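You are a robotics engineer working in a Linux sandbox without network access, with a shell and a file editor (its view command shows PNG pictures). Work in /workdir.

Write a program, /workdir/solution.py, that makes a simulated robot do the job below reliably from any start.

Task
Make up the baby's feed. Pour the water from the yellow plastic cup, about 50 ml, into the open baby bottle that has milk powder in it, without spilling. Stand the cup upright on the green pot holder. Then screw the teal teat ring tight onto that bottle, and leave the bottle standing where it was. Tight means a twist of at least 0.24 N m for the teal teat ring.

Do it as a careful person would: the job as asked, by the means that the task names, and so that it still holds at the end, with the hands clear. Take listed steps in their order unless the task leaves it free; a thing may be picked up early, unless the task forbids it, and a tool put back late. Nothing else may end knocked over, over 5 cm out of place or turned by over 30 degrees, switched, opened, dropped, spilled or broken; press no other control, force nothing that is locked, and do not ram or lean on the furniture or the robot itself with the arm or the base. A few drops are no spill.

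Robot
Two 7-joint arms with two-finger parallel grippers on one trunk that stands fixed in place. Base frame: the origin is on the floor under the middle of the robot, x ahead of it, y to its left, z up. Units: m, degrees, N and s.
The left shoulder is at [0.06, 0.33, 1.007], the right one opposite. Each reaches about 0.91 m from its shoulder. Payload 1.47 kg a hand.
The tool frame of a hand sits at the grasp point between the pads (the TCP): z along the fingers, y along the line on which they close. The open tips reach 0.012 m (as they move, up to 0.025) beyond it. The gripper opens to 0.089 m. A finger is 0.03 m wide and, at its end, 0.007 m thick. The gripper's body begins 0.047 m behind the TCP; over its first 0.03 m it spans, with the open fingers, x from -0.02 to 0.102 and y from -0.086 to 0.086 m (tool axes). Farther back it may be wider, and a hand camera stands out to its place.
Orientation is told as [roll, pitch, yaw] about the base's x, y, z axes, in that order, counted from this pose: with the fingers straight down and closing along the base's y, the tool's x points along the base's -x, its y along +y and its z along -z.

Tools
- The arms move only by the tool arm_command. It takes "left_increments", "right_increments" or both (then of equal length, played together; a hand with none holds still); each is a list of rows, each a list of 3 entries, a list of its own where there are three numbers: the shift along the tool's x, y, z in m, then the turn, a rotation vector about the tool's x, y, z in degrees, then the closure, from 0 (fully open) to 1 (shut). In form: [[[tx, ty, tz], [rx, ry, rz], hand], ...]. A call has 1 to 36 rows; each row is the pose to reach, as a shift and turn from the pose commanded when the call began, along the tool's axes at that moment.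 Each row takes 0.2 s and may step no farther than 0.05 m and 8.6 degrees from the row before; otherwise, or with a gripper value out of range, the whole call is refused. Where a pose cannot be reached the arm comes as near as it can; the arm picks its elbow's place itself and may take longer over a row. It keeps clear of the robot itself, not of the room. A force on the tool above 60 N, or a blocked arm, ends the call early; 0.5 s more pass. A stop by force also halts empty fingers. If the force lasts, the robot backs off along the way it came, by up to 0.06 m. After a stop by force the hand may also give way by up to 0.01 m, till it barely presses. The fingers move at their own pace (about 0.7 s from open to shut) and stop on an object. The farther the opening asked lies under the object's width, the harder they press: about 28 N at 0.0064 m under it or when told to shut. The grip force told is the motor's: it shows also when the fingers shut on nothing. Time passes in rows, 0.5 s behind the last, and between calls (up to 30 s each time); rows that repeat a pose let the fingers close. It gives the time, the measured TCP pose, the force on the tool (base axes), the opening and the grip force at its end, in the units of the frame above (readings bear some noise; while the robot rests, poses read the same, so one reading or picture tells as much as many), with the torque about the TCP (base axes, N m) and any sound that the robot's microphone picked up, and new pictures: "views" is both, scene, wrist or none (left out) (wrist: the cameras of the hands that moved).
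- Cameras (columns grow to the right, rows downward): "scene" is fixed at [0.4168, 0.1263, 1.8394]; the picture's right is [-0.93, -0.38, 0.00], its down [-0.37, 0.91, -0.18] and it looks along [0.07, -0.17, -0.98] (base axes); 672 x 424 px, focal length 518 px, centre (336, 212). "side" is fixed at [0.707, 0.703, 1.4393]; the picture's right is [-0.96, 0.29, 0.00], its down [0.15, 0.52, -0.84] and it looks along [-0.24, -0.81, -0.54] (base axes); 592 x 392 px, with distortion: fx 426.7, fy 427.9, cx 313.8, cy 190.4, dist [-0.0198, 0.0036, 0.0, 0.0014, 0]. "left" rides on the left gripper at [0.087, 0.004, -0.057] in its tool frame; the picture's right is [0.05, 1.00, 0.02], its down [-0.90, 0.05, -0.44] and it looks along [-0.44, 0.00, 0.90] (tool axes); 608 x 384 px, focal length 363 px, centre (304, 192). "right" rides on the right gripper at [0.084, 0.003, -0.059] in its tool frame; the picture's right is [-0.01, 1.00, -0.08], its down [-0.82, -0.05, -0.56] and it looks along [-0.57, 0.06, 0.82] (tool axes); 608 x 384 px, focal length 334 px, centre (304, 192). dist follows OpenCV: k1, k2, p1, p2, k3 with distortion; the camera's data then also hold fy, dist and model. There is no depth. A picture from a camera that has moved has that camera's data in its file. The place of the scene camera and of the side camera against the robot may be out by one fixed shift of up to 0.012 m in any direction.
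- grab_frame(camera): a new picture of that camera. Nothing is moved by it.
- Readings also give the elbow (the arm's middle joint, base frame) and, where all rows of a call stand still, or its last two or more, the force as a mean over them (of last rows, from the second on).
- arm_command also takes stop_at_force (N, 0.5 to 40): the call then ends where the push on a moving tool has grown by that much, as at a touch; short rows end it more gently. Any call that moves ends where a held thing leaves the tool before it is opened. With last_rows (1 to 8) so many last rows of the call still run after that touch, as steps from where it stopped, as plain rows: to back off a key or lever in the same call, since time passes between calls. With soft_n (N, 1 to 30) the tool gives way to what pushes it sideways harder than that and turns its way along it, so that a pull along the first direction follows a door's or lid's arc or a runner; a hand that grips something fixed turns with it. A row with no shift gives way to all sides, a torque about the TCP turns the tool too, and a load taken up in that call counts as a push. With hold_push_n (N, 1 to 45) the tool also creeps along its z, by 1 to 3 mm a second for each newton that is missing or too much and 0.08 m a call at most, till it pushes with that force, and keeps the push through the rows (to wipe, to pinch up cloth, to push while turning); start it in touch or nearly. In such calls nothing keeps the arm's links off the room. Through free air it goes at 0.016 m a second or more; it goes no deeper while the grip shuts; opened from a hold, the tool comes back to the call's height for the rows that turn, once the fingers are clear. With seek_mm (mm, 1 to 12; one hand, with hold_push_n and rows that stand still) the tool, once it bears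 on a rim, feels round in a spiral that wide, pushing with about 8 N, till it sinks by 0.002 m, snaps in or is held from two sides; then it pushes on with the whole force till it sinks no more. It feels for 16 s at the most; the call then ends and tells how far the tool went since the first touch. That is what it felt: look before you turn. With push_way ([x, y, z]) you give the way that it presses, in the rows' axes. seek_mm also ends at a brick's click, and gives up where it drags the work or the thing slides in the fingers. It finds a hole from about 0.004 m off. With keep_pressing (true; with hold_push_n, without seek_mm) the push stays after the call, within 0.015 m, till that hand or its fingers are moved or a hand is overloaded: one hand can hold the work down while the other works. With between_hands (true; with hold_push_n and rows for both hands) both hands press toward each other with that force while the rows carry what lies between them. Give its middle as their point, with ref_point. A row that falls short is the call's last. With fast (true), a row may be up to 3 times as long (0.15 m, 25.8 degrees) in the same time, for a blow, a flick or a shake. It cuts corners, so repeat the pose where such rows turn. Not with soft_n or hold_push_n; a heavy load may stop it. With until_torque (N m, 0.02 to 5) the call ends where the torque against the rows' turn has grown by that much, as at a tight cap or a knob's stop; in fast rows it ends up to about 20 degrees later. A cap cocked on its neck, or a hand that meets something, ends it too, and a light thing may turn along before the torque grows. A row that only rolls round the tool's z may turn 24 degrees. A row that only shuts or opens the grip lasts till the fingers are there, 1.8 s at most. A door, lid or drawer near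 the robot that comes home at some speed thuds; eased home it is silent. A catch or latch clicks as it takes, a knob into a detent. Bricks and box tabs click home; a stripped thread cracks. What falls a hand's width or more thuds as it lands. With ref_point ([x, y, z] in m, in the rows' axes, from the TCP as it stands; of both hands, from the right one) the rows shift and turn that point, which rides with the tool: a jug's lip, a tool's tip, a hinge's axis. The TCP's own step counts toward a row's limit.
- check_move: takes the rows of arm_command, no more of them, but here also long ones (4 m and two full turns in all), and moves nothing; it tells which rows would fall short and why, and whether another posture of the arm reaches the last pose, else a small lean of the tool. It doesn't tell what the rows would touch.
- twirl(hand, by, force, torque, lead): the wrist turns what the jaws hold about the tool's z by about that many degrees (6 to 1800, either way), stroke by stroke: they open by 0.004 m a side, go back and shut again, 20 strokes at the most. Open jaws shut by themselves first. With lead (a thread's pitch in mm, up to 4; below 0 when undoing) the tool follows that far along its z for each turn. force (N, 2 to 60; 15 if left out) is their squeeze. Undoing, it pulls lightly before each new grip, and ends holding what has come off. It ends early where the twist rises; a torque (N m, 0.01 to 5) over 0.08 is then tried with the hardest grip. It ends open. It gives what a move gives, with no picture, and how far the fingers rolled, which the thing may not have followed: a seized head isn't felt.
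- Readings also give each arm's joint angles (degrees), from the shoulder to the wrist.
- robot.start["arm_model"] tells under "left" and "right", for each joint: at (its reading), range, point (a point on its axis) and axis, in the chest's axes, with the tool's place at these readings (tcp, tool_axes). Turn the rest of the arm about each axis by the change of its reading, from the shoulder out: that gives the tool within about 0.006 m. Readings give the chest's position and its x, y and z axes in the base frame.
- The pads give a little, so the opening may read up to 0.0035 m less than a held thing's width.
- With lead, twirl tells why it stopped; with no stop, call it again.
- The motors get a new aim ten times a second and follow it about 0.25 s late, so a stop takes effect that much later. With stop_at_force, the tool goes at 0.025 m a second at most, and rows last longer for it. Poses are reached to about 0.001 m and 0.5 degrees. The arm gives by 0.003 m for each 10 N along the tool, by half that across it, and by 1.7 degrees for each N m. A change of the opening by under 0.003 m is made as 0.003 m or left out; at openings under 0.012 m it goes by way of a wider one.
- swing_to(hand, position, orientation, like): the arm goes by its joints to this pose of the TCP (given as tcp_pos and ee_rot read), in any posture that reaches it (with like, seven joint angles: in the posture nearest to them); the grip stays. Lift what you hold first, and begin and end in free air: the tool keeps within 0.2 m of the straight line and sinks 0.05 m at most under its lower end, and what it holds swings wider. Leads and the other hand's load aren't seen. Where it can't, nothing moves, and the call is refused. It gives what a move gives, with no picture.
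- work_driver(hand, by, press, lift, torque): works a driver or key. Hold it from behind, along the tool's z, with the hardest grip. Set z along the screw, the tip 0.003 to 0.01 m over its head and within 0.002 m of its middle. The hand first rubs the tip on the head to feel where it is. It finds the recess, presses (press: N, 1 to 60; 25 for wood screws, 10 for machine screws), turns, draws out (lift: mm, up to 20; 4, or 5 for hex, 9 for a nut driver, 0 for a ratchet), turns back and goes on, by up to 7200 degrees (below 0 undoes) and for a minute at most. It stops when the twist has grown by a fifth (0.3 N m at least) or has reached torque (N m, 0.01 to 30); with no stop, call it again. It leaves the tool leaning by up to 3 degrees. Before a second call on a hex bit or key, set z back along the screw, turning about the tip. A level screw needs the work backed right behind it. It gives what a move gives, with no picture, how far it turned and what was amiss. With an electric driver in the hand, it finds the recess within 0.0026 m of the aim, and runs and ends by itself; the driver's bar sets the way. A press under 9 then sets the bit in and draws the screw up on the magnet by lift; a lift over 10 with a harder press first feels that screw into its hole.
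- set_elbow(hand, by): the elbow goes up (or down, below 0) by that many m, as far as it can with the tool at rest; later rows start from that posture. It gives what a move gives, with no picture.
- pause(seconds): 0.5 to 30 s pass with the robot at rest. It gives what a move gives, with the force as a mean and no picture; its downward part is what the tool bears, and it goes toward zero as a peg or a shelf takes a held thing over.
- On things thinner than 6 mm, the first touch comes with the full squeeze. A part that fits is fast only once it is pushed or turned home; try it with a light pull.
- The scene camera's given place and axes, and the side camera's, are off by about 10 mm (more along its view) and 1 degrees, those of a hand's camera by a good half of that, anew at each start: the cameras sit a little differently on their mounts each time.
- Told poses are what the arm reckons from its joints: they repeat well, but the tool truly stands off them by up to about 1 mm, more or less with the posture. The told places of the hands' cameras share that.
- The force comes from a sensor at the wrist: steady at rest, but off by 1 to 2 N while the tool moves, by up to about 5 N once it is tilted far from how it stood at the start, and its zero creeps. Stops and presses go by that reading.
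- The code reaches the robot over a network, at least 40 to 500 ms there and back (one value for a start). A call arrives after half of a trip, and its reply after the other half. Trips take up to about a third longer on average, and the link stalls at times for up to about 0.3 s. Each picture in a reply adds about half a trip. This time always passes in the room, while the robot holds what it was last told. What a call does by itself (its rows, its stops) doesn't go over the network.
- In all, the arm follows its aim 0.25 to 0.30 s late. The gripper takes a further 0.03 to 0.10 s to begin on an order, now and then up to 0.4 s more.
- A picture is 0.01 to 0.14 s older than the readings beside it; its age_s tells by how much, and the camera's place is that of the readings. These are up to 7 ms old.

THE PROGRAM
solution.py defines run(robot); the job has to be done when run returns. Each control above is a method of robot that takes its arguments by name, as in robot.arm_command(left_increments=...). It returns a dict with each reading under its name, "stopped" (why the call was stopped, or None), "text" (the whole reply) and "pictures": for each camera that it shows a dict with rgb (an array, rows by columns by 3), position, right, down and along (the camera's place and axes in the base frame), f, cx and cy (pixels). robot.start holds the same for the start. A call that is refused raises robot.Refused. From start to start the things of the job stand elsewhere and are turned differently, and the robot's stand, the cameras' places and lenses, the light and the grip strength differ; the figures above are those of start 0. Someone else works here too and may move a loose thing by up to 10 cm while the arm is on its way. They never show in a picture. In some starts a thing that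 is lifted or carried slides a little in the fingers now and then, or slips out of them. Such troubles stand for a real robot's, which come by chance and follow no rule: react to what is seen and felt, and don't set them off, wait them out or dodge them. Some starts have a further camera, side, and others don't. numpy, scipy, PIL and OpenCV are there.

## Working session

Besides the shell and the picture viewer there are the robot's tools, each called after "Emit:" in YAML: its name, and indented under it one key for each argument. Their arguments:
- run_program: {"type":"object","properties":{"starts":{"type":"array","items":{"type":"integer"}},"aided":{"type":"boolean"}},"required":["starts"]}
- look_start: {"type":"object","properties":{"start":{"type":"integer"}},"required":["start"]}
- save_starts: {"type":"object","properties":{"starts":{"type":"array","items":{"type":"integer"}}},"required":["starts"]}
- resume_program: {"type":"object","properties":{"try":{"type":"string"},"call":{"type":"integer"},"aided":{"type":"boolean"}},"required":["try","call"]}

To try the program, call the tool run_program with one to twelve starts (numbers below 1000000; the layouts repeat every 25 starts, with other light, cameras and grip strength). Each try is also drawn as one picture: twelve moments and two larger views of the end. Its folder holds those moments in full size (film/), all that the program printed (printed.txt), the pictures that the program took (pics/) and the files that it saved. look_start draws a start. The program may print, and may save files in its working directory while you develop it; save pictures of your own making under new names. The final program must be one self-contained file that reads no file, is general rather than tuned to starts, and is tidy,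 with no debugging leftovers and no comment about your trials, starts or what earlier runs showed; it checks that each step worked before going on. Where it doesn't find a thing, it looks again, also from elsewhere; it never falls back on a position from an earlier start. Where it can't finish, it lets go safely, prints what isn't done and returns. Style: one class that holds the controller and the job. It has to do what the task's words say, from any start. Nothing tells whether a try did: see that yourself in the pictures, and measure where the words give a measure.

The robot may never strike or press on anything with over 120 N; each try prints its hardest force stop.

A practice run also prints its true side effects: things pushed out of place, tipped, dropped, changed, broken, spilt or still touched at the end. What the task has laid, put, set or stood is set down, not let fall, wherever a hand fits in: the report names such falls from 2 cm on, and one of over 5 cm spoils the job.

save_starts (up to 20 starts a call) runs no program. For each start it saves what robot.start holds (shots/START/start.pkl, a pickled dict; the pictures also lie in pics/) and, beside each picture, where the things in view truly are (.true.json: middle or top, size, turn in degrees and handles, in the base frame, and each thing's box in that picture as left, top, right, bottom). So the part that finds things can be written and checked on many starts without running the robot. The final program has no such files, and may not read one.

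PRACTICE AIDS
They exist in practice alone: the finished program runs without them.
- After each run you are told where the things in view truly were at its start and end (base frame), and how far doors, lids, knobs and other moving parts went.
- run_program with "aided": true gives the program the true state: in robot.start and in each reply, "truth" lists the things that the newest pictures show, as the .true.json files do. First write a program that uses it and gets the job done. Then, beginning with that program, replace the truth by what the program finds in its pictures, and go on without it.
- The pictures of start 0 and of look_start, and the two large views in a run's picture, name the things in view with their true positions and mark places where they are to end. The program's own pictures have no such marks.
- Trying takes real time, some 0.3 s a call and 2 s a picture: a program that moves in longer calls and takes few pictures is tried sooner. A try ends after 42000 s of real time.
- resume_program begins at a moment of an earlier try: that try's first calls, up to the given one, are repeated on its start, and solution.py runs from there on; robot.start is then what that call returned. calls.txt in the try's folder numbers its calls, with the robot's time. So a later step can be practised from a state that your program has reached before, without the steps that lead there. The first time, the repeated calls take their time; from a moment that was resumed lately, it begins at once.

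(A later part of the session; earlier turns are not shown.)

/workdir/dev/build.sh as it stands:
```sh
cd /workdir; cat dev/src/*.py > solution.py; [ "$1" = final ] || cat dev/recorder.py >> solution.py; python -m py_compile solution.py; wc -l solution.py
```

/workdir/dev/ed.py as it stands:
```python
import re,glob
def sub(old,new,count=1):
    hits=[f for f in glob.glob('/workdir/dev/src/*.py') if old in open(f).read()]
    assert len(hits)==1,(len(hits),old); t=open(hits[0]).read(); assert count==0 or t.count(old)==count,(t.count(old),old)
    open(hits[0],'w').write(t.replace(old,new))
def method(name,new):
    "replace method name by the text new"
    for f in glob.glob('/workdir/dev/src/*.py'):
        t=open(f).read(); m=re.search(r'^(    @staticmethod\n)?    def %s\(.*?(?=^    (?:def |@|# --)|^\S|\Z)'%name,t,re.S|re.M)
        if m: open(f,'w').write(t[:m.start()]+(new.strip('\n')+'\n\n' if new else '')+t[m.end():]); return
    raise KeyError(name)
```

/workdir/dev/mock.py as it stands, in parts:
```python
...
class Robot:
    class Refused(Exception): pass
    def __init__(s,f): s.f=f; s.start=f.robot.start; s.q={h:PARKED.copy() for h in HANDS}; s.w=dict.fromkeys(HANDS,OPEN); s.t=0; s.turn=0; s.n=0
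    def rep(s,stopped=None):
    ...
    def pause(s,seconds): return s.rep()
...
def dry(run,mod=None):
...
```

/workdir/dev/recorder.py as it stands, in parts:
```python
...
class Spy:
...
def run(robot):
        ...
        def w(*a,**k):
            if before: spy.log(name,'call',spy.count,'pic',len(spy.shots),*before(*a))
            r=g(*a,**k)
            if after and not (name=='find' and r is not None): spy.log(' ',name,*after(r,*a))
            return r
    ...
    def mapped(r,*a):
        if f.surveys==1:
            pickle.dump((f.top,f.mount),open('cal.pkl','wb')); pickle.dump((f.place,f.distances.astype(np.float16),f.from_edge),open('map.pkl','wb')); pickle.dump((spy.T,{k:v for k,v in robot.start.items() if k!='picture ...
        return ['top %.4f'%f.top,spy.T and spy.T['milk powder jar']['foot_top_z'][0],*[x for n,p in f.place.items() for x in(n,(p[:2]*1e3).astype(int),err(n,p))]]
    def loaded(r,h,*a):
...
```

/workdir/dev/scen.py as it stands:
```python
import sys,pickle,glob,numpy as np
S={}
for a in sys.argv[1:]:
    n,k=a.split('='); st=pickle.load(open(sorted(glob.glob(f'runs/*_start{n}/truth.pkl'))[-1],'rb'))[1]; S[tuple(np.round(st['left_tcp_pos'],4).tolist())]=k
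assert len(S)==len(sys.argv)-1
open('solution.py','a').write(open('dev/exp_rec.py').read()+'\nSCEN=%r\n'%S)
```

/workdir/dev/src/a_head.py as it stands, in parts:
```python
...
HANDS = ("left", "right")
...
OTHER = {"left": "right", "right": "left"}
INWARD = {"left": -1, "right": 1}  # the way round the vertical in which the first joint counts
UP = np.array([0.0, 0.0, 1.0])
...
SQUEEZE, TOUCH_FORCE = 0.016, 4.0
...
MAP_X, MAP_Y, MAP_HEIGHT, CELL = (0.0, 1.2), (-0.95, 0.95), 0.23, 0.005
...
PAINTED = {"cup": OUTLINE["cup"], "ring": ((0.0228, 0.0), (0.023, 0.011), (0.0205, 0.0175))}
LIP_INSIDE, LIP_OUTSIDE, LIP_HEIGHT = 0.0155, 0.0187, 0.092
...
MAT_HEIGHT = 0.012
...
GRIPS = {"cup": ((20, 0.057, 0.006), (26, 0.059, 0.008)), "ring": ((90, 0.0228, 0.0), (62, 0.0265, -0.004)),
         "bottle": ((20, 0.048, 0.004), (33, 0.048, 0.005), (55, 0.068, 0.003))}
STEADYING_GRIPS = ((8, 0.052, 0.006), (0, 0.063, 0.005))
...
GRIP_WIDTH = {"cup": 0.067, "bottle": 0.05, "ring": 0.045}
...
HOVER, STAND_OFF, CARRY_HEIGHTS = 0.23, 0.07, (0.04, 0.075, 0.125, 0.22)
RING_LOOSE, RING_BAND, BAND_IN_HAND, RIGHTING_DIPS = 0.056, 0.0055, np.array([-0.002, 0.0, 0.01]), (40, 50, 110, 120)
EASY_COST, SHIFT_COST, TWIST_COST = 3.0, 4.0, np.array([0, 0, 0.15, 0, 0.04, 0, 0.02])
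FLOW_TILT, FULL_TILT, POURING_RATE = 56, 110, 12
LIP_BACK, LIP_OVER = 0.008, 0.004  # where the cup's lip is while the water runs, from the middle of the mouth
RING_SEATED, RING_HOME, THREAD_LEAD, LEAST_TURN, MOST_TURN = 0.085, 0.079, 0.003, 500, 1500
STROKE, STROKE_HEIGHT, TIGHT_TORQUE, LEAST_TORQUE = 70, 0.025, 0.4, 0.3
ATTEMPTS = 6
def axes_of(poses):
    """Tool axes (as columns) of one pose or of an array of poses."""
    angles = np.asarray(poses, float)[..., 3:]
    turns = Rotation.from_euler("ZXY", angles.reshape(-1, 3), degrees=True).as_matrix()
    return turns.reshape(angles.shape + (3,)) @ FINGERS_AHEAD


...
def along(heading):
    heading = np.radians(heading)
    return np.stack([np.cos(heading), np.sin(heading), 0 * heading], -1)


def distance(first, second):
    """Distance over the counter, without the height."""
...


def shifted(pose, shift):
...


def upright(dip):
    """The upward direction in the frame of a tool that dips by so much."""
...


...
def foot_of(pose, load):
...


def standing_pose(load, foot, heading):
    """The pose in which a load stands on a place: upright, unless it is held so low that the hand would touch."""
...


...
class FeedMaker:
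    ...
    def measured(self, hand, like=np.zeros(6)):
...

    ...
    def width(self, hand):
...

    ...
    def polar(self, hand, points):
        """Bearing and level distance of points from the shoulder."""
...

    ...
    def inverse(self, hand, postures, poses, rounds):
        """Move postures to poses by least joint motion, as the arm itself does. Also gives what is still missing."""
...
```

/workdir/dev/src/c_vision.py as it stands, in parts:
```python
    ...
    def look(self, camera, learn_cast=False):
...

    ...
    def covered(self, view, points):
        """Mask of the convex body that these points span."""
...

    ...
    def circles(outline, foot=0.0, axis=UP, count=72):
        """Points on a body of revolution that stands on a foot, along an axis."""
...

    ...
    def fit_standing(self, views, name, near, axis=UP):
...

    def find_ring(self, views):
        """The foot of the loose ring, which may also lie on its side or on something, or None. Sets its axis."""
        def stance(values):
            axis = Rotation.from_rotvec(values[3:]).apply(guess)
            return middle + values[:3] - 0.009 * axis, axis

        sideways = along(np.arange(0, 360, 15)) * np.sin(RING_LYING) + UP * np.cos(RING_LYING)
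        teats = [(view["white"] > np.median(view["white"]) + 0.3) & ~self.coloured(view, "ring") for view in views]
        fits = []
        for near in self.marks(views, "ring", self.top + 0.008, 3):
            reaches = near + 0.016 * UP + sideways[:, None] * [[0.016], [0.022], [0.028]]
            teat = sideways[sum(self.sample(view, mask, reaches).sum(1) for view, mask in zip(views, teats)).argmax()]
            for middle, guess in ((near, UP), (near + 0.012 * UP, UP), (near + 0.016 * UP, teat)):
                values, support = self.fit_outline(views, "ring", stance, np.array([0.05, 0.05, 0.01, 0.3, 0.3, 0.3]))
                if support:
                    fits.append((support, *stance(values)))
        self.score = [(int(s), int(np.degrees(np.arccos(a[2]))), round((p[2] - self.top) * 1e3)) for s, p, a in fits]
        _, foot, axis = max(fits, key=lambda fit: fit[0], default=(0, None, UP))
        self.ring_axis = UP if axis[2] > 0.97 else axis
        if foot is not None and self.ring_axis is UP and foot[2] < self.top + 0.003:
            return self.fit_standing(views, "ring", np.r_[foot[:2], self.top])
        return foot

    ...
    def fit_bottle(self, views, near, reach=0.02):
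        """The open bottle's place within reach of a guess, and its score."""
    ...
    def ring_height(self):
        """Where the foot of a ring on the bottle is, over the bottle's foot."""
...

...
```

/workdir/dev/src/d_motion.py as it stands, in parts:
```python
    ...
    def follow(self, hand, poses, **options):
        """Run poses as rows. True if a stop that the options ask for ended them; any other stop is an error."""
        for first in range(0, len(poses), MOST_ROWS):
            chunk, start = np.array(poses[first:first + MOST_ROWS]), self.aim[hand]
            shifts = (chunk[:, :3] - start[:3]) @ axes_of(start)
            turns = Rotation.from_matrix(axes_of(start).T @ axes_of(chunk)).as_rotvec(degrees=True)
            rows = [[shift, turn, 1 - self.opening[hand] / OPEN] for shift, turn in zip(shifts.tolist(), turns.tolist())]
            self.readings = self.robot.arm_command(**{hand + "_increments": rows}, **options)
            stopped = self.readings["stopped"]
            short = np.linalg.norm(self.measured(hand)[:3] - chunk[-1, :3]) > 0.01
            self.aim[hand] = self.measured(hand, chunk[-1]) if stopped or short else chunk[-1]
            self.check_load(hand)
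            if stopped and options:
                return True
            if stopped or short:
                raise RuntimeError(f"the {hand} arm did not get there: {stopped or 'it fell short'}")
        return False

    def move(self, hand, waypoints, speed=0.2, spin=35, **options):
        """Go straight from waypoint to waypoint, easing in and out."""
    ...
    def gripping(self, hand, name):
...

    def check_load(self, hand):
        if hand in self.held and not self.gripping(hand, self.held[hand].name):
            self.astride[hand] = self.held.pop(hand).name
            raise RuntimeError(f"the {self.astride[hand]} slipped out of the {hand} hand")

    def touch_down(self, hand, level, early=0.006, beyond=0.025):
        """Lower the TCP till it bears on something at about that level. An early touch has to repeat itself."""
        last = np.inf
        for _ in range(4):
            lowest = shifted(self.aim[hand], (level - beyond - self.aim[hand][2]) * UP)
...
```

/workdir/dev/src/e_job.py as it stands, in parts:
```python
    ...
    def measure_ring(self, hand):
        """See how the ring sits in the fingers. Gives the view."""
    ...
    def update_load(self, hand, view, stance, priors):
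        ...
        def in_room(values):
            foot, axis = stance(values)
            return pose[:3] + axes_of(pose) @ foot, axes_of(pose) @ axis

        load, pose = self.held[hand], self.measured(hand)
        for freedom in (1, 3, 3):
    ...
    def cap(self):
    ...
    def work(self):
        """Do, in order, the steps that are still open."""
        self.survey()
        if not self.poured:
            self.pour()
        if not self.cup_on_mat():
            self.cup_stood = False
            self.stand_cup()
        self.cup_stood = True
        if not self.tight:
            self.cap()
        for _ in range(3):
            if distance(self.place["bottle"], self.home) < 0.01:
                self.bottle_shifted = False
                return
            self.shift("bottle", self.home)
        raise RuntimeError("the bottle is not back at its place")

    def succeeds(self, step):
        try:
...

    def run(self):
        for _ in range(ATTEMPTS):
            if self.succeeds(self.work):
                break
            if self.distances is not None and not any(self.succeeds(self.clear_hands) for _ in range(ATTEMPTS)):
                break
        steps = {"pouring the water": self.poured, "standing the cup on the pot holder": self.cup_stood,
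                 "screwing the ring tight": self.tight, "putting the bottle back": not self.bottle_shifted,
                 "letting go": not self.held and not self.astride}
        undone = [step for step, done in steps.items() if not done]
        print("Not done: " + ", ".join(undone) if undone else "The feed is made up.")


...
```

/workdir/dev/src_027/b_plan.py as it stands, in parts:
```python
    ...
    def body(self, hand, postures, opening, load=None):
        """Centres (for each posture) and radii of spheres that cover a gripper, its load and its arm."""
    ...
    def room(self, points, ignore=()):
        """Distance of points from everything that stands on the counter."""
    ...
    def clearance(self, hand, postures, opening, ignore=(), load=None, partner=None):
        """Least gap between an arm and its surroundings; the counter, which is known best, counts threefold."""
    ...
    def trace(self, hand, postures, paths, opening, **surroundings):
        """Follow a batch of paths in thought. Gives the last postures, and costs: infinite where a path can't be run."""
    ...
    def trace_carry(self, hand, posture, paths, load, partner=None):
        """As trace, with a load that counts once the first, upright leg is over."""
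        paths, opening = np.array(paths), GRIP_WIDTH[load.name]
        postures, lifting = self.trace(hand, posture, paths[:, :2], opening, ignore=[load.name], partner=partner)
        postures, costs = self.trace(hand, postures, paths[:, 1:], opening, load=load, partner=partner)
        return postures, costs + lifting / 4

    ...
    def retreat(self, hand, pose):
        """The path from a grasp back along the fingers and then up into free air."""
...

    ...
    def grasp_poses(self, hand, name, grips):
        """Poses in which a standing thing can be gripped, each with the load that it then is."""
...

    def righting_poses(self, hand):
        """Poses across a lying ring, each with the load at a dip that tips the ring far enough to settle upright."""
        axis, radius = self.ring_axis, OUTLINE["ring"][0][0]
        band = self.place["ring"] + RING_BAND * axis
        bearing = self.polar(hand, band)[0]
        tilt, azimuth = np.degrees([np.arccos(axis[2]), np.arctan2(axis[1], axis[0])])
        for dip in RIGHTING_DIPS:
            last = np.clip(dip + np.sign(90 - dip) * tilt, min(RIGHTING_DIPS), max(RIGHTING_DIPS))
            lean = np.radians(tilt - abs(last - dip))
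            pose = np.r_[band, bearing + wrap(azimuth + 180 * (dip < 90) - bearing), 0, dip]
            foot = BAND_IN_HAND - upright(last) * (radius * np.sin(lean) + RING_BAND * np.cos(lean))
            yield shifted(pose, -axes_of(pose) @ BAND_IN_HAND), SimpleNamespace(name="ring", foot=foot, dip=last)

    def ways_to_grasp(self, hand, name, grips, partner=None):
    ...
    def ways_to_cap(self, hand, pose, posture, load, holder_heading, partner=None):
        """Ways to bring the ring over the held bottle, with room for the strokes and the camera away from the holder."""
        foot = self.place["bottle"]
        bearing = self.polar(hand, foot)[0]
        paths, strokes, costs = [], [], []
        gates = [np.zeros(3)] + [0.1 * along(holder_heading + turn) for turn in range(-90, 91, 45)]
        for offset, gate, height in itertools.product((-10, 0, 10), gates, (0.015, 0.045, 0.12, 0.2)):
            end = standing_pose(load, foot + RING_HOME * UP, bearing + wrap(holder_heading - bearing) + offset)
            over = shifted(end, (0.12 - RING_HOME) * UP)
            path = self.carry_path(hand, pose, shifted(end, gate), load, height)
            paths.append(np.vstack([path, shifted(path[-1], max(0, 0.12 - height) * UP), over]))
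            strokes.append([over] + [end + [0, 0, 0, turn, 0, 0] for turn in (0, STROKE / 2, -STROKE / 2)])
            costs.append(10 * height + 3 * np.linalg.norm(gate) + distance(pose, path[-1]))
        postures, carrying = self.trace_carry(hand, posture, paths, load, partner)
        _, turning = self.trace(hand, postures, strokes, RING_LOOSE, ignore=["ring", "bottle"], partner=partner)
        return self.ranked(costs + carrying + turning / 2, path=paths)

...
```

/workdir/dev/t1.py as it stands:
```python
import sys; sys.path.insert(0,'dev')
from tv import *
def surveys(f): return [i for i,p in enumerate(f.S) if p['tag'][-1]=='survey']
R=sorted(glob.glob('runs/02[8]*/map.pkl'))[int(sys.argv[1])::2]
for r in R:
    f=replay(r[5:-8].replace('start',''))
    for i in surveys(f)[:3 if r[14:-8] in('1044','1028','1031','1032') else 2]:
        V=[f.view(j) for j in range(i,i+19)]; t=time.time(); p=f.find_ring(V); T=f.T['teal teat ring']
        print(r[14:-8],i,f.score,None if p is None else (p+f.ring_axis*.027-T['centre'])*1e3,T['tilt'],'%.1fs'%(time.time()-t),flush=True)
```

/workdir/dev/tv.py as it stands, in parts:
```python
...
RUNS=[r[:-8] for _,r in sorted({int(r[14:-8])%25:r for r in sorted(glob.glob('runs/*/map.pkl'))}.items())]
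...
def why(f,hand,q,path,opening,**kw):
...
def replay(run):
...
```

```bash
cd /workdir && export OMP_NUM_THREADS=1 OPENBLAS_NUM_THREADS=1; python - <<'E'
import sys; sys.path.insert(0,'dev')
from ed import *
sub('''RING_LOOSE, RING_BAND, BAND_IN_HAND, RIGHTING_DIPS = 0.056, 0.0055, np.array([-0.002, 0.0, 0.01]), (40, 50, 110, 120)
''','''RING_LYING, RIGHTING_DIPS = np.radians(115), (40, 50, 110, 120)
RING_LOOSE, RING_BAND, BAND_IN_HAND = 0.056, 0.0055, np.array([-0.002, 0.0, 0.01])
''')
E
(python dev/t1.py 0 > /tmp/m1.txt 2>&1 & python dev/t1.py 1 > /tmp/m2.txt 2>&1; wait); cat /tmp/m1.txt /tmp/m2.txt
```

```text
1021 0 [(174, 9, 3), (175, 9, 3), (109, 164, 13)] [ 0.6 -1.5  3.6] 0 1.2s
1021 22 [(165, 10, 3), (165, 12, 4), (113, 159, 13)] [ 0.4 -1.4  3.8] 0 1.1s
1028 0 [(194, 5, 3), (197, 5, 3), (126, 174, 13)] [-1.1  0.8 -0.3] 0 1.5s
1028 22 [(70, 24, 20), (168, 116, 28)] [-0.5  1.2 -0.3] 117 0.7s
1028 46 [(77, 27, 12), (99, 15, 22), (192, 115, 28)] [-0.3  1.3 -0.1] 117 0.9s
1030 0 [(155, 7, 4), (158, 6, 4), (105, 157, 15)] [-0.3  0.3  2.6] 0 1.2s
1030 22 [(201, 8, 3), (205, 7, 4), (109, 145, 15)] [-0.9 -0.2  2.3] 0 1.4s
1032 0 [(147, 5, 3), (154, 6, 3), (105, 169, 13)] [-0.8 -1.1  2.4] 0 1.2s
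1032 22 [(102, 117, 28)] [-0.3 -0.3 -1.1] 117 0.5s
1032 46 [(78, 15, 20), (125, 117, 28)] [-0.4 -0.1 -1.4] 117 0.8s
1044 0 [(150, 7, 3), (149, 8, 3), (109, 162, 14)] [-0.2 -0.3  0.3] 0 1.3s
1044 22 [(116, 48, 20), (129, 44, 21), (147, 116, 28)] [-0.5  0.2 -0.1] 117 1.0s
1044 44 [(133, 49, 20), (134, 48, 20), (144, 116, 28)] [-0.8  0.2  0. ] 117 1.1s
1023 0 [(219, 4, 2), (220, 3, 2), (173, 167, 13)] [-0.4  0.8  0.1] 0 1.4s
1023 23 [(213, 4, 2), (213, 5, 2), (168, 152, 14)] [-0.3  0.7  0.1] 0 1.4s
1029 0 [(194, 5, 2), (195, 5, 2), (123, 160, 13)] [-0.5  0.   0.1] 0 1.4s
1029 23 [(194, 3, 2), (194, 3, 2), (128, 169, 13)] [-0.3 -0.3  0.1] 0 1.4s
1031 0 [(187, 4, 3), (190, 3, 3), (114, 164, 14)] [-0.2  0.3  2.4] 0 1.3s
1031 22 [(76, 15, 19), (97, 12, 19), (170, 115, 26)] [ 0.1  1.4 -1.2] 116 0.9s
1031 49 [(127, 19, 20), (137, 45, 20), (218, 115, 27)] [-0.1  1.3 -0.9] 116 1.1s
1033 0 [(195, 4, 2), (195, 5, 2), (114, 170, 12)] [ 0.5 -0.6  1.1] 0 1.5s
1033 20 [(196, 5, 2), (195, 5, 2), (136, 159, 13)] [ 0.5 -0.5  1.1] 0 1.5s
1045 0 [(210, 4, 2), (206, 4, 2), (151, 152, 14)] [ 0.6 -0.7  0.6] 0 1.6s
1045 29 [] None 0 0.1s
```

```bash
cd /workdir && export OMP_NUM_THREADS=1 OPENBLAS_NUM_THREADS=1; cat > dev/e1.py <<'E'
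import sys; sys.path.insert(0,'dev')
from ed import *
sub('''            for middle, guess in ((near, UP), (near + 0.012 * UP, UP), (near + 0.016 * UP, teat)):
''','''            for middle, guess in ((near, UP), (near + MAT_HEIGHT * UP, UP), (near + 0.016 * UP, teat)):
''')
sub('''                    fits.append((support, *stance(values)))
''','''                    foot, axis = stance(values)
                    at_rest = abs(values[2]) < 0.006 and abs(axis[2] - guess[2]) < 0.1
                    fits.append((support * (1 + at_rest), foot, axis))
''')
sub('''        self.ring_axis = UP if axis[2] > 0.97 else axis
        if foot is not None and self.ring_axis is UP and foot[2] < self.top + 0.003:
            return self.fit_standing(views, "ring", np.r_[foot[:2], self.top])
''','''        self.ring_axis = UP if axis[2] > 0.93 else axis
        if foot is not None and self.ring_axis is UP and foot[2] < self.top + 0.008:
            return self.fit_standing(views, "ring", np.r_[foot[:2], self.top])
''')
method('seat','''
    def find_neck(self, hand, heading):
        """The held bottle's foot in all three axes, from its lip as both hands' cameras show it past the ring."""
        load, near = self.held[hand], self.place["bottle"]
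        self.measure_ring(hand)
        self.move(hand, [standing_pose(load, near + RING_HOVER * UP, heading)], 0.05)
        views = [self.look(side) for side in HANDS]
        for view in views:
            view["clear"] *= 1 - self.covered(view, self.circles(PAINTED["ring"], foot_of(self.aim[hand], load)))
        fits = [self.fit_bottle(views, near + rise * UP, 0.005) for rise in np.linspace(-0.002, 0.003, 11)]
        return max(fits + [(near, 0.45)], key=lambda fit: fit[1])[0]

    def seat(self, hand):
        """Lower the ring over the neck till it rests on the thread, feeling for it where it lands on the lip."""
        def height():
            return foot_of(self.aim[hand], load)[2] - self.top

        load, heading = self.held[hand], self.aim[hand][3]
        foot = self.find_neck(hand, heading)
        for offset in (0, -0.003, 0.003):
            over = standing_pose(load, foot + offset * along(heading) + (LIP_HEIGHT + 0.012) * UP, heading)
            self.move(hand, [over], 0.05)
            self.touch_down(hand, over[2] - 0.012, beyond=0.016)
            touched = height()
            if touched > RING_SEATED + 0.0035:
                self.follow(hand, [self.aim[hand]] * 3, hold_push_n=TOUCH_FORCE, seek_mm=5)
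                self.aim[hand] = self.measured(hand)
            sunk = touched - height() > 0.005
            self.measure_ring(hand)
            if height() < RING_SEATED + 0.0045 + 0.003 * sunk and abs(load.dip - over[5]) < 6:
                self.place["ring"] = np.r_[(foot_of(self.aim[hand], load) + foot)[:2] / 2, self.top + height()]
                self.astride[hand], self.capped = self.held.pop(hand).name, True
                return
            self.move(hand, [shifted(self.aim[hand], 0.02 * UP)], 0.05)
            self.measure_ring(hand)
        raise RuntimeError("the ring does not go down over the neck")
''')
sub('''            over = shifted(end, (0.12 - RING_HOME) * UP)''','''            over = shifted(end, (RING_HOVER - RING_HOME) * UP)''')
sub('''max(0, 0.12 - height) * UP), over]))''','''max(0, RING_HOVER - height) * UP), over]))''')
sub('''gates, (0.015, 0.045, 0.12, 0.2)):''','''gates, (0.015, 0.045, RING_HOVER, 0.2)):''')
sub('''RING_SEATED, RING_HOME, THREAD_LEAD, LEAST_TURN, MOST_TURN = 0.085, 0.079, 0.003, 500, 1500
''','''RING_HOVER, RING_SEATED, RING_HOME = 0.12, 0.085, 0.079  # heights of the ring's foot over the bottle's
THREAD_LEAD, LEAST_TURN, MOST_TURN = 0.003, 500, 1500
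''')
E
python dev/e1.py; cat > dev/t3.py <<'E'
import sys; sys.path.insert(0,'dev')
from mock import *
f=replay('028_1029')
f.held['right']=SimpleNamespace(name='ring',foot=np.array([0,0,.0228]),dip=90)
for i in range(89,96):
    v=f.view(i); f.look=lambda h:v; f.measure_ring('right'); L=f.held['right']; P=f.measured('right'); t=f.T['teal teat ring']; ax=axes_of(P)@upright(L.dip)
    print(i,L.foot*1e3,L.dip,(foot_of(P,L)+ax*t['size'][2]/2-t['centre'])*1e3,t['tilt'],'true foot z',t['foot_top_z'][0]-.845)
def mod(f):
    f.poured=f.capped=True; f.cup_on_mat=lambda:True; f.ring_turn=280; f.place['ring']=f.place['bottle']+f.ring_height()*UP
f=dry('runs/028_start1045',mod)
for h in HANDS:
    W=f.ways_to_grasp(h,'ring',GRIPS['ring'][:1]); print(h,len(W),[round(w.cost,1) for w in W[:3]])
    for hold in f.ways_to_grasp(OTHER[h], "bottle", STEADYING_GRIPS)[:2]:
        partner=f.body(hold.hand, hold.posture, GRIP_WIDTH["bottle"]); W=f.ways_to_grasp(h,'ring',GRIPS['ring'][:1],partner); print(len(W),[len(f.ways_to_cap(h,w.path[-1],w.posture,w.load,hold.path[-1,3],partner)) for w in W[:3]])
E
python dev/t3.py; tail -7 runs/028_start1045/log.txt | cut -c1-220
```

```text
89 [ 6.3 -0.1 35.9] 90 [-0.4 -0.   1.9] 0 true foot z 0.10399999999999998
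90 [ 6.6  0.1 36.7] 90 [-0.1 -0.8  1.4] 5 true foot z 0.08400000000000007
91 [ 6.6  0.1 36.4] 90 [ 0.1 -0.8  1.5] 4 true foot z 0.10399999999999998
92 [ 5.9  0.4 36.9] 90 [-0.4  0.7  1.1] 0 true foot z 0.08500000000000008
93 [ 5.9  0.1 37.2] 90 [-0.4  0.2  0.9] 0 true foot z 0.10499999999999998
94 [ 5.5  0.1 37.7] 90 [-0.6  1.3  0.1] 2 true foot z 0.09100000000000008
95 [ 5.4  0.2 37.4] 90 [-0.6  1.2  0.6] 2 true foot z 0.10999999999999999
274   map_obstacles top 0.8516 0.851 mat [509 145] [5.6 4.6] cup [ 725 -199] [0.4 0.1] bottle [ 510 -174] [ 0.6 -0.6] jar [715  55] [-8.  1.] ring [ 510 -174] [ 0.6 -0.6]
274 clear_hands call 139 pic 48
351   map_obstacles top 0.8518 0.851 mat [509 146] [5.5 5.1] cup [ 725 -199] [0.5 0.1] bottle [ 510 -174] [ 0.5 -0.5] jar [715  55] [-8.  1.] ring [ 510 -174] [ 0.5 -0.5]
351 clear_hands call 178 pic 67
428   map_obstacles top 0.8521 0.851 mat [510 145] [6.3 4.4] cup [ 725 -199] [0.4 0.3] bottle [ 510 -174] [ 0.1 -0.5] jar [720  55] [-3.  1.] ring [ 510 -174] [ 0.1 -0.5]
428 clear_hands call 217 pic 86
428 end real 492Traceback (most recent call last):
  File "/workdir/dev/t3.py", line 10, in <module>
    f=dry('runs/028_start1045',mod)
  File "/workdir/dev/mock.py", line 37, in dry
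    print(run.split('start')[1],*log,'turn%d rise%.2f'%(f.bottle_turn,f.robot.rise),res,'%ds %dcalls cpu%.0f'%(f.robot.t,f.robot.n,time.time()-t),flush=True); return f
                                                                      ^^^^^^^^^^^^
AttributeError: 'Robot' object has no attribute 'rise'
```

```bash
cd /workdir && export OMP_NUM_THREADS=1; sed -i 's/s.turn=0; s.n=0/s.turn=0; s.n=0; s.rise=-1/' dev/mock.py; sed -i '3,7d' dev/t3.py; cat >> dev/t3.py <<'E'
h='right'
for pose,load in list(f.grasp_poses(h,'ring',GRIPS['ring'][:1]))[11:12]:
    q=f.inverse(h,np.radians([20,20,0,90,0,90,0]),pose,25)[0]; print(why(f,h,q,f.retreat(h,pose),.07,ignore=['ring']), f.clearance(h,q,.07,ignore=['ring'])*1e3,f.clearance(h,q,.045,ignore=['ring'])*1e3)
E
python dev/t3.py
```

```text
1045 turn0 rise-1.00 FAIL there is no clear way to screw the ring on @['cap', 'first'] 0s 1calls cpu2
left 0 []
0 []
0 []
right 23 [np.float64(2.2), np.float64(2.3), np.float64(2.3)]
13 [0, 0, 0]
13 [0, 0, 0]
(array([[ 0.3, -0. , -0. ,  1.7, -0. ,  1.4, -0. ]]), 'ok [19, 0, 0, 98, 0, 81, 0]') [7.6] [-4.2]
```

```bash
cd /workdir && export OMP_NUM_THREADS=1 OPENBLAS_NUM_THREADS=1; cat > dev/e1.py <<'E'
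import sys; sys.path.insert(0,'dev')
from ed import *
sub('''        postures, lifting = self.trace(hand, posture, paths[:, :2], opening, ignore=[load.name], partner=partner)
''','''        touching = [load.name, "bottle"] if load.name == "ring" and self.capped else [load.name]
        postures, lifting = self.trace(hand, posture, paths[:, :2], opening, ignore=touching, partner=partner)
''')
method('check_load','''
    def check_load(self, hand):
        """A load that has slid to a narrower part is still held; it is lost only if the fingers meet nothing."""
        if hand in self.held and not self.gripping(hand, self.held[hand].name):
            self.readings = self.robot.pause(seconds=0.7)
            if self.width(hand) < self.opening[hand] + 0.001:
                self.astride[hand] = self.held.pop(hand).name
                raise RuntimeError(f"the {self.astride[hand]} slipped out of the {hand} hand")
''')
sub('''            self.cap()
        for _ in range(3):
''','''            self.cap()
        self.return_bottle()

    def return_bottle(self):
        for _ in range(3):
''')
sub('''        for _ in range(ATTEMPTS):
            if self.succeeds(self.work):
                break
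''','''        for step in [self.work] * ATTEMPTS + [self.return_bottle]:
            if self.succeeds(step):
                break
''')
sub('''            if distance(self.place["bottle"], self.home) < 0.01:
''','''            if not self.bottle_shifted or distance(self.place["bottle"], self.home) < 0.01:
''')
E
python dev/e1.py; sed -i '/^for h in HANDS/,$d' dev/t3.py; python dev/t3.py; cat > dev/t4.py <<'E'
import sys; sys.path.insert(0,'dev')
from mock import *
k=int(sys.argv[1]); rng=np.random.default_rng(k)
def mod(f):
    f.poured=True; f.place['cup']=f.place['mat']
    while True:
        p=f.place['bottle']+rng.uniform(.06,.25)*along(rng.uniform(0,360)); i=((p[:2]-[MAP_X[0],MAP_Y[0]])/CELL).astype(int)
        if f.room(p[None],['ring'])[0]>.035 and f.from_edge[i[0],i[1]]>.03: break
    az=rng.uniform(-180,180); f.ring_axis=along(az)*np.sin(2.03)+UP*np.cos(2.03); f.place['ring']=p+.027*UP; print('ring',(p[:2]*100).astype(int),int(az),'room',int(f.room(p[None],['ring'])[0]*1e3),end=' ')
for run in RUNS[k%2::2][:8]: dry(run,mod)
E
(timeout 550 python dev/t4.py 0 > /tmp/m1.txt 2>&1 & timeout 550 python dev/t4.py 1 > /tmp/m2.txt 2>&1; wait); cat /tmp/m1.txt /tmp/m2.txt | sed 's/rise[-0-9.]* //; s/[0-9]*s [0-9]*calls//'
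```

```text
1045 b:l5.0 r:r3.8 turn0 rise0.00 OK 133s 80calls cpu3
ring [ 80 -14] 38 room 75 1000 turn0 FAIL there is no clear way to get at the ring @['cap', 'bring_near', 'first']  cpu0
ring [ 51 -29] 156 room 161 1027 shift ring [ 48 -24] r:r0.8 b:l6.3 r:r6.1 turn0 OK  cpu4
ring [87  0] 130 room 68 1029 turn0 FAIL there is no clear way to get at the ring @['cap', 'bring_near', 'first']  cpu0
ring [66 67] -27 room 132 1031 turn0 FAIL there is no clear way to get at the ring @['cap', 'bring_near', 'first']  cpu0
ring [ 51 -24] 61 room 38 1033 shift ring [ 54 -16] r:r1.2 b:l1.7 r:r1.4 turn0 OK  cpu5
ring [101  -3] 173 room 44 1035 turn0 FAIL there is no clear way to get at the ring @['cap', 'bring_near', 'first']  cpu0
ring [ 45 -23] 9 room 59 1012 shift bottle [ 50 -10] b:r0.4 shift ring [ 46 -24] r:r1.7 b:l1.5 r:r1.3 shift bottle [ 46 -14] b:l0.2 turn0 OK  cpu10
ring [69 -3] 140 room 92 1014 turn0 FAIL there is no clear way to get at the ring @['cap', 'bring_near', 'first']  cpu0
ring [ 75 -30] -128 room 55 1026 turn0 FAIL there is no clear way to get at the ring @['cap', 'bring_near', 'first']  cpu0
ring [ 62 -25] -32 room 104 1028 turn0 FAIL there is no clear way to get at the ring @['cap', 'bring_near', 'first']  cpu0
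ring [ 54 -27] -70 room 96 1030 shift ring [ 52 -26] r:r0.9 b:l1.5 r:r1.3 turn0 OK  cpu7
ring [61  0] -34 room 81 1032 turn0 FAIL there is no clear way to get at the ring @['cap', 'bring_near', 'first']  cpu0
ring [77 10] -5 room 50 1009 turn0 FAIL there is no clear way to get at the ring @['cap', 'bring_near', 'first']  cpu0
ring [ 81 -21] 80 room 41 1011 turn0 FAIL there is no clear way to get at the ring @['cap', 'bring_near', 'first']  cpu0
ring [60  5] 44 room 64 1013 turn0 FAIL there is no clear way to get at the ring @['cap', 'bring_near', 'first']  cpu0
ring [77  3] 126 room 40 1040 turn0 FAIL there is no clear way to get at the ring @['cap', 'bring_near', 'first']  cpu0
```

```bash
cd /workdir && export OMP_NUM_THREADS=1 OPENBLAS_NUM_THREADS=1; cat > dev/e1.py <<'E'
import sys; sys.path.insert(0,'dev')
from ed import *
sub('''RING_LYING, RIGHTING_DIPS = np.radians(115), (40, 50, 110, 120)
''','''RING_LYING = np.radians(115)
RIGHTING_DIPS = ((35, 115), (50, 120), (95, 25), (105, 30), (120, 40))  # to take a lying ring, and to let it go
''')
sub('''        for dip in RIGHTING_DIPS:
            last = np.clip(dip + np.sign(90 - dip) * tilt, min(RIGHTING_DIPS), max(RIGHTING_DIPS))
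            lean = np.radians(tilt - abs(last - dip))
''','''        for dip, farthest in RIGHTING_DIPS:
            last = np.clip(farthest, dip - tilt, dip + tilt)
            lean = np.radians(tilt - abs(last - dip))
''')
E
python dev/e1.py; cat > dev/t4.py <<'E'
import sys; sys.path.insert(0,'dev')
from mock import *
k=int(sys.argv[1]); rng=np.random.default_rng(k)
def mod(f):
    f.poured=True; f.place['cup']=f.place['mat']
    while True:
        p=f.place['ring']+rng.uniform(0,.2)*along(rng.uniform(0,360)); i=((p[:2]-[MAP_X[0],MAP_Y[0]])/CELL).astype(int)
        if f.room(p[None],['ring'])[0]>.035 and f.from_edge[i[0],i[1]]>.03: break
    az=rng.uniform(-180,180); f.ring_axis=along(az)*np.sin(2.03)+UP*np.cos(2.03); f.place['ring']=p+.027*UP; print('ring',(p[:2]*100).astype(int),int(az),'room',int(f.room(p[None],['ring'])[0]*1e3),end=' ')
for run in RUNS[k%2::2][:9]:
    f=dry(run,mod)
    if not f.tight and f.ring_axis is not UP:
        h=min(HANDS,key=lambda h:f.polar(h,f.place['ring'])[1]); out=[]
        for pose,load in f.righting_poses(h):
            b=f.polar(h, pose[:3] - 0.25 * axes_of(pose)[:, 2])[0]; q=f.inverse(h,np.radians([INWARD[h]*b,20,0,90,0,90,INWARD[h]*(b-pose[3])]),pose,25)[0]
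            out.append(why(f,h,q,f.retreat(h,pose),.07,ignore=['ring'])[1])
        print('    ',*out[1:4],sep=' | ')
E
(timeout 550 python dev/t4.py 0 > /tmp/m1.txt 2>&1 & timeout 550 python dev/t4.py 1 > /tmp/m2.txt 2>&1; wait); cat /tmp/m1.txt /tmp/m2.txt | sed 's/rise[-0-9.]* //; s/[0-9]*s [0-9]*calls//; s/there is no clear way to//'
```

```text
ring [52 -7] -165 room 83 1000 shift ring [50 -8] r:l0.9 b:l2.4 r:r1.6 turn0 OK  cpu9
ring [ 60 -25] 148 room 81 1027 shift ring [ 56 -18] r:r0.7 shift bottle [54 -4] b:l0.6 b:l1.6 r:r1.3 shift bottle [ 70 -24] b:l0.5 turn0 OK  cpu9
ring [ 55 -36] 15 room 104 1029 shift ring [ 46 -26] r:r2.5 shift bottle [ 46 -12] b:r0.7 b:l1.5 r:r1.3 shift bottle [ 78 -17] b:r0.8 turn0 OK  cpu12
ring [70  8] -179 room 73 1031 shift ring [62 11] r:l0.9 shift bottle [48 25] b:l0.7 b:r1.6 r:l1.3 shift bottle [71 51] b:l1.3 turn11 OK  cpu8
ring [ 40 -35] -72 room 65 1033 shift ring [ 46 -14] r:r1.9 b:l2.8 r:r1.4 turn0 OK  cpu5
ring [ 70 -18] -135 room 52 1035 shift ring [ 57 -14] r:r1.6 shift bottle [56  0] b:r1.2 b:l1.5 r:r1.2 shift bottle [88 -3] b:r1.3 turn0 OK  cpu12
ring [ 41 -32] 41 room 159 1012 shift ring [ 44 -28] r:r0.6 b:l1.5 r:r1.3 turn0 OK  cpu7
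ring [ 51 -20] 173 room 69 1014 shift ring [ 48 -22] r:r1.1 shift bottle [46  5] b:l1.1 b:l1.9 r:r1.7 shift bottle [81 -4] b:l1.1 turn0 OK  cpu11
ring [ 54 -27] 67 room 72 1016 shift ring [50 -4] r:r5.3 b:l1.6 r:r1.4 turn0 OK  cpu7
ring [ 48 -17] 117 room 109 1026 shift ring [ 48 -16] r:r0.9 shift bottle [ 42 -28] b:l0.7 b:l2.0 r:r1.7 shift bottle [ 60 -25] b:l0.3 turn0 OK  cpu9
ring [ 56 -24] -170 room 82 1028 shift ring [ 48 -24] r:r1.0 b:l1.7 r:r1.3 turn0 OK  cpu7
ring [ 60 -25] -70 room 106 1030 shift ring [54  0] r:r0.9 b:r1.5 r:l1.3 turn0 OK  cpu9
ring [ 51 -25] -79 room 112 1032 shift ring [ 48 -24] r:r0.7 b:l1.5 r:r1.3 turn0 OK  cpu7
ring [ 74 -13] 166 room 47 1009 shift ring [ 62 -10] r:r1.9 shift bottle [52  0] b:r0.7 b:l1.5 r:r1.3 shift bottle [81 -9] b:r0.8 turn0 OK  cpu11
ring [ 46 -29] -80 room 147 1011 shift ring [ 48 -26] r:r0.5 b:l1.9 r:r1.5 turn0 OK  cpu6
ring [ 58 -26] 5 room 127 1013 shift ring [ 52 -22] r:r0.5 b:l1.8 r:r1.6 turn0 OK  cpu7
ring [ 57 -19] 99 room 118 1040 shift ring [ 56 -18] r:r0.7 shift bottle [56  0] b:l2.1 b:l1.6 r:r1.5 shift bottle [82  9] b:l1.7 turn0 OK  cpu13
ring [ 75 -22] -165 room 96 1017 shift ring [ 57 -16] r:r1.2 shift bottle [52 -4] b:r0.9 b:l1.5 r:r1.3 shift bottle [ 91 -15] b:r0.9 turn0 OK  cpu11
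```

```bash
cd /workdir && sh dev/build.sh; python dev/scen.py 1044=lay 1028=lay 1031=lay 1032=drop 1035=lay 1018=lay 1016=lay 1029=moved 1045=screw; python -m py_compile solution.py
```

```text
1565 solution.py
```

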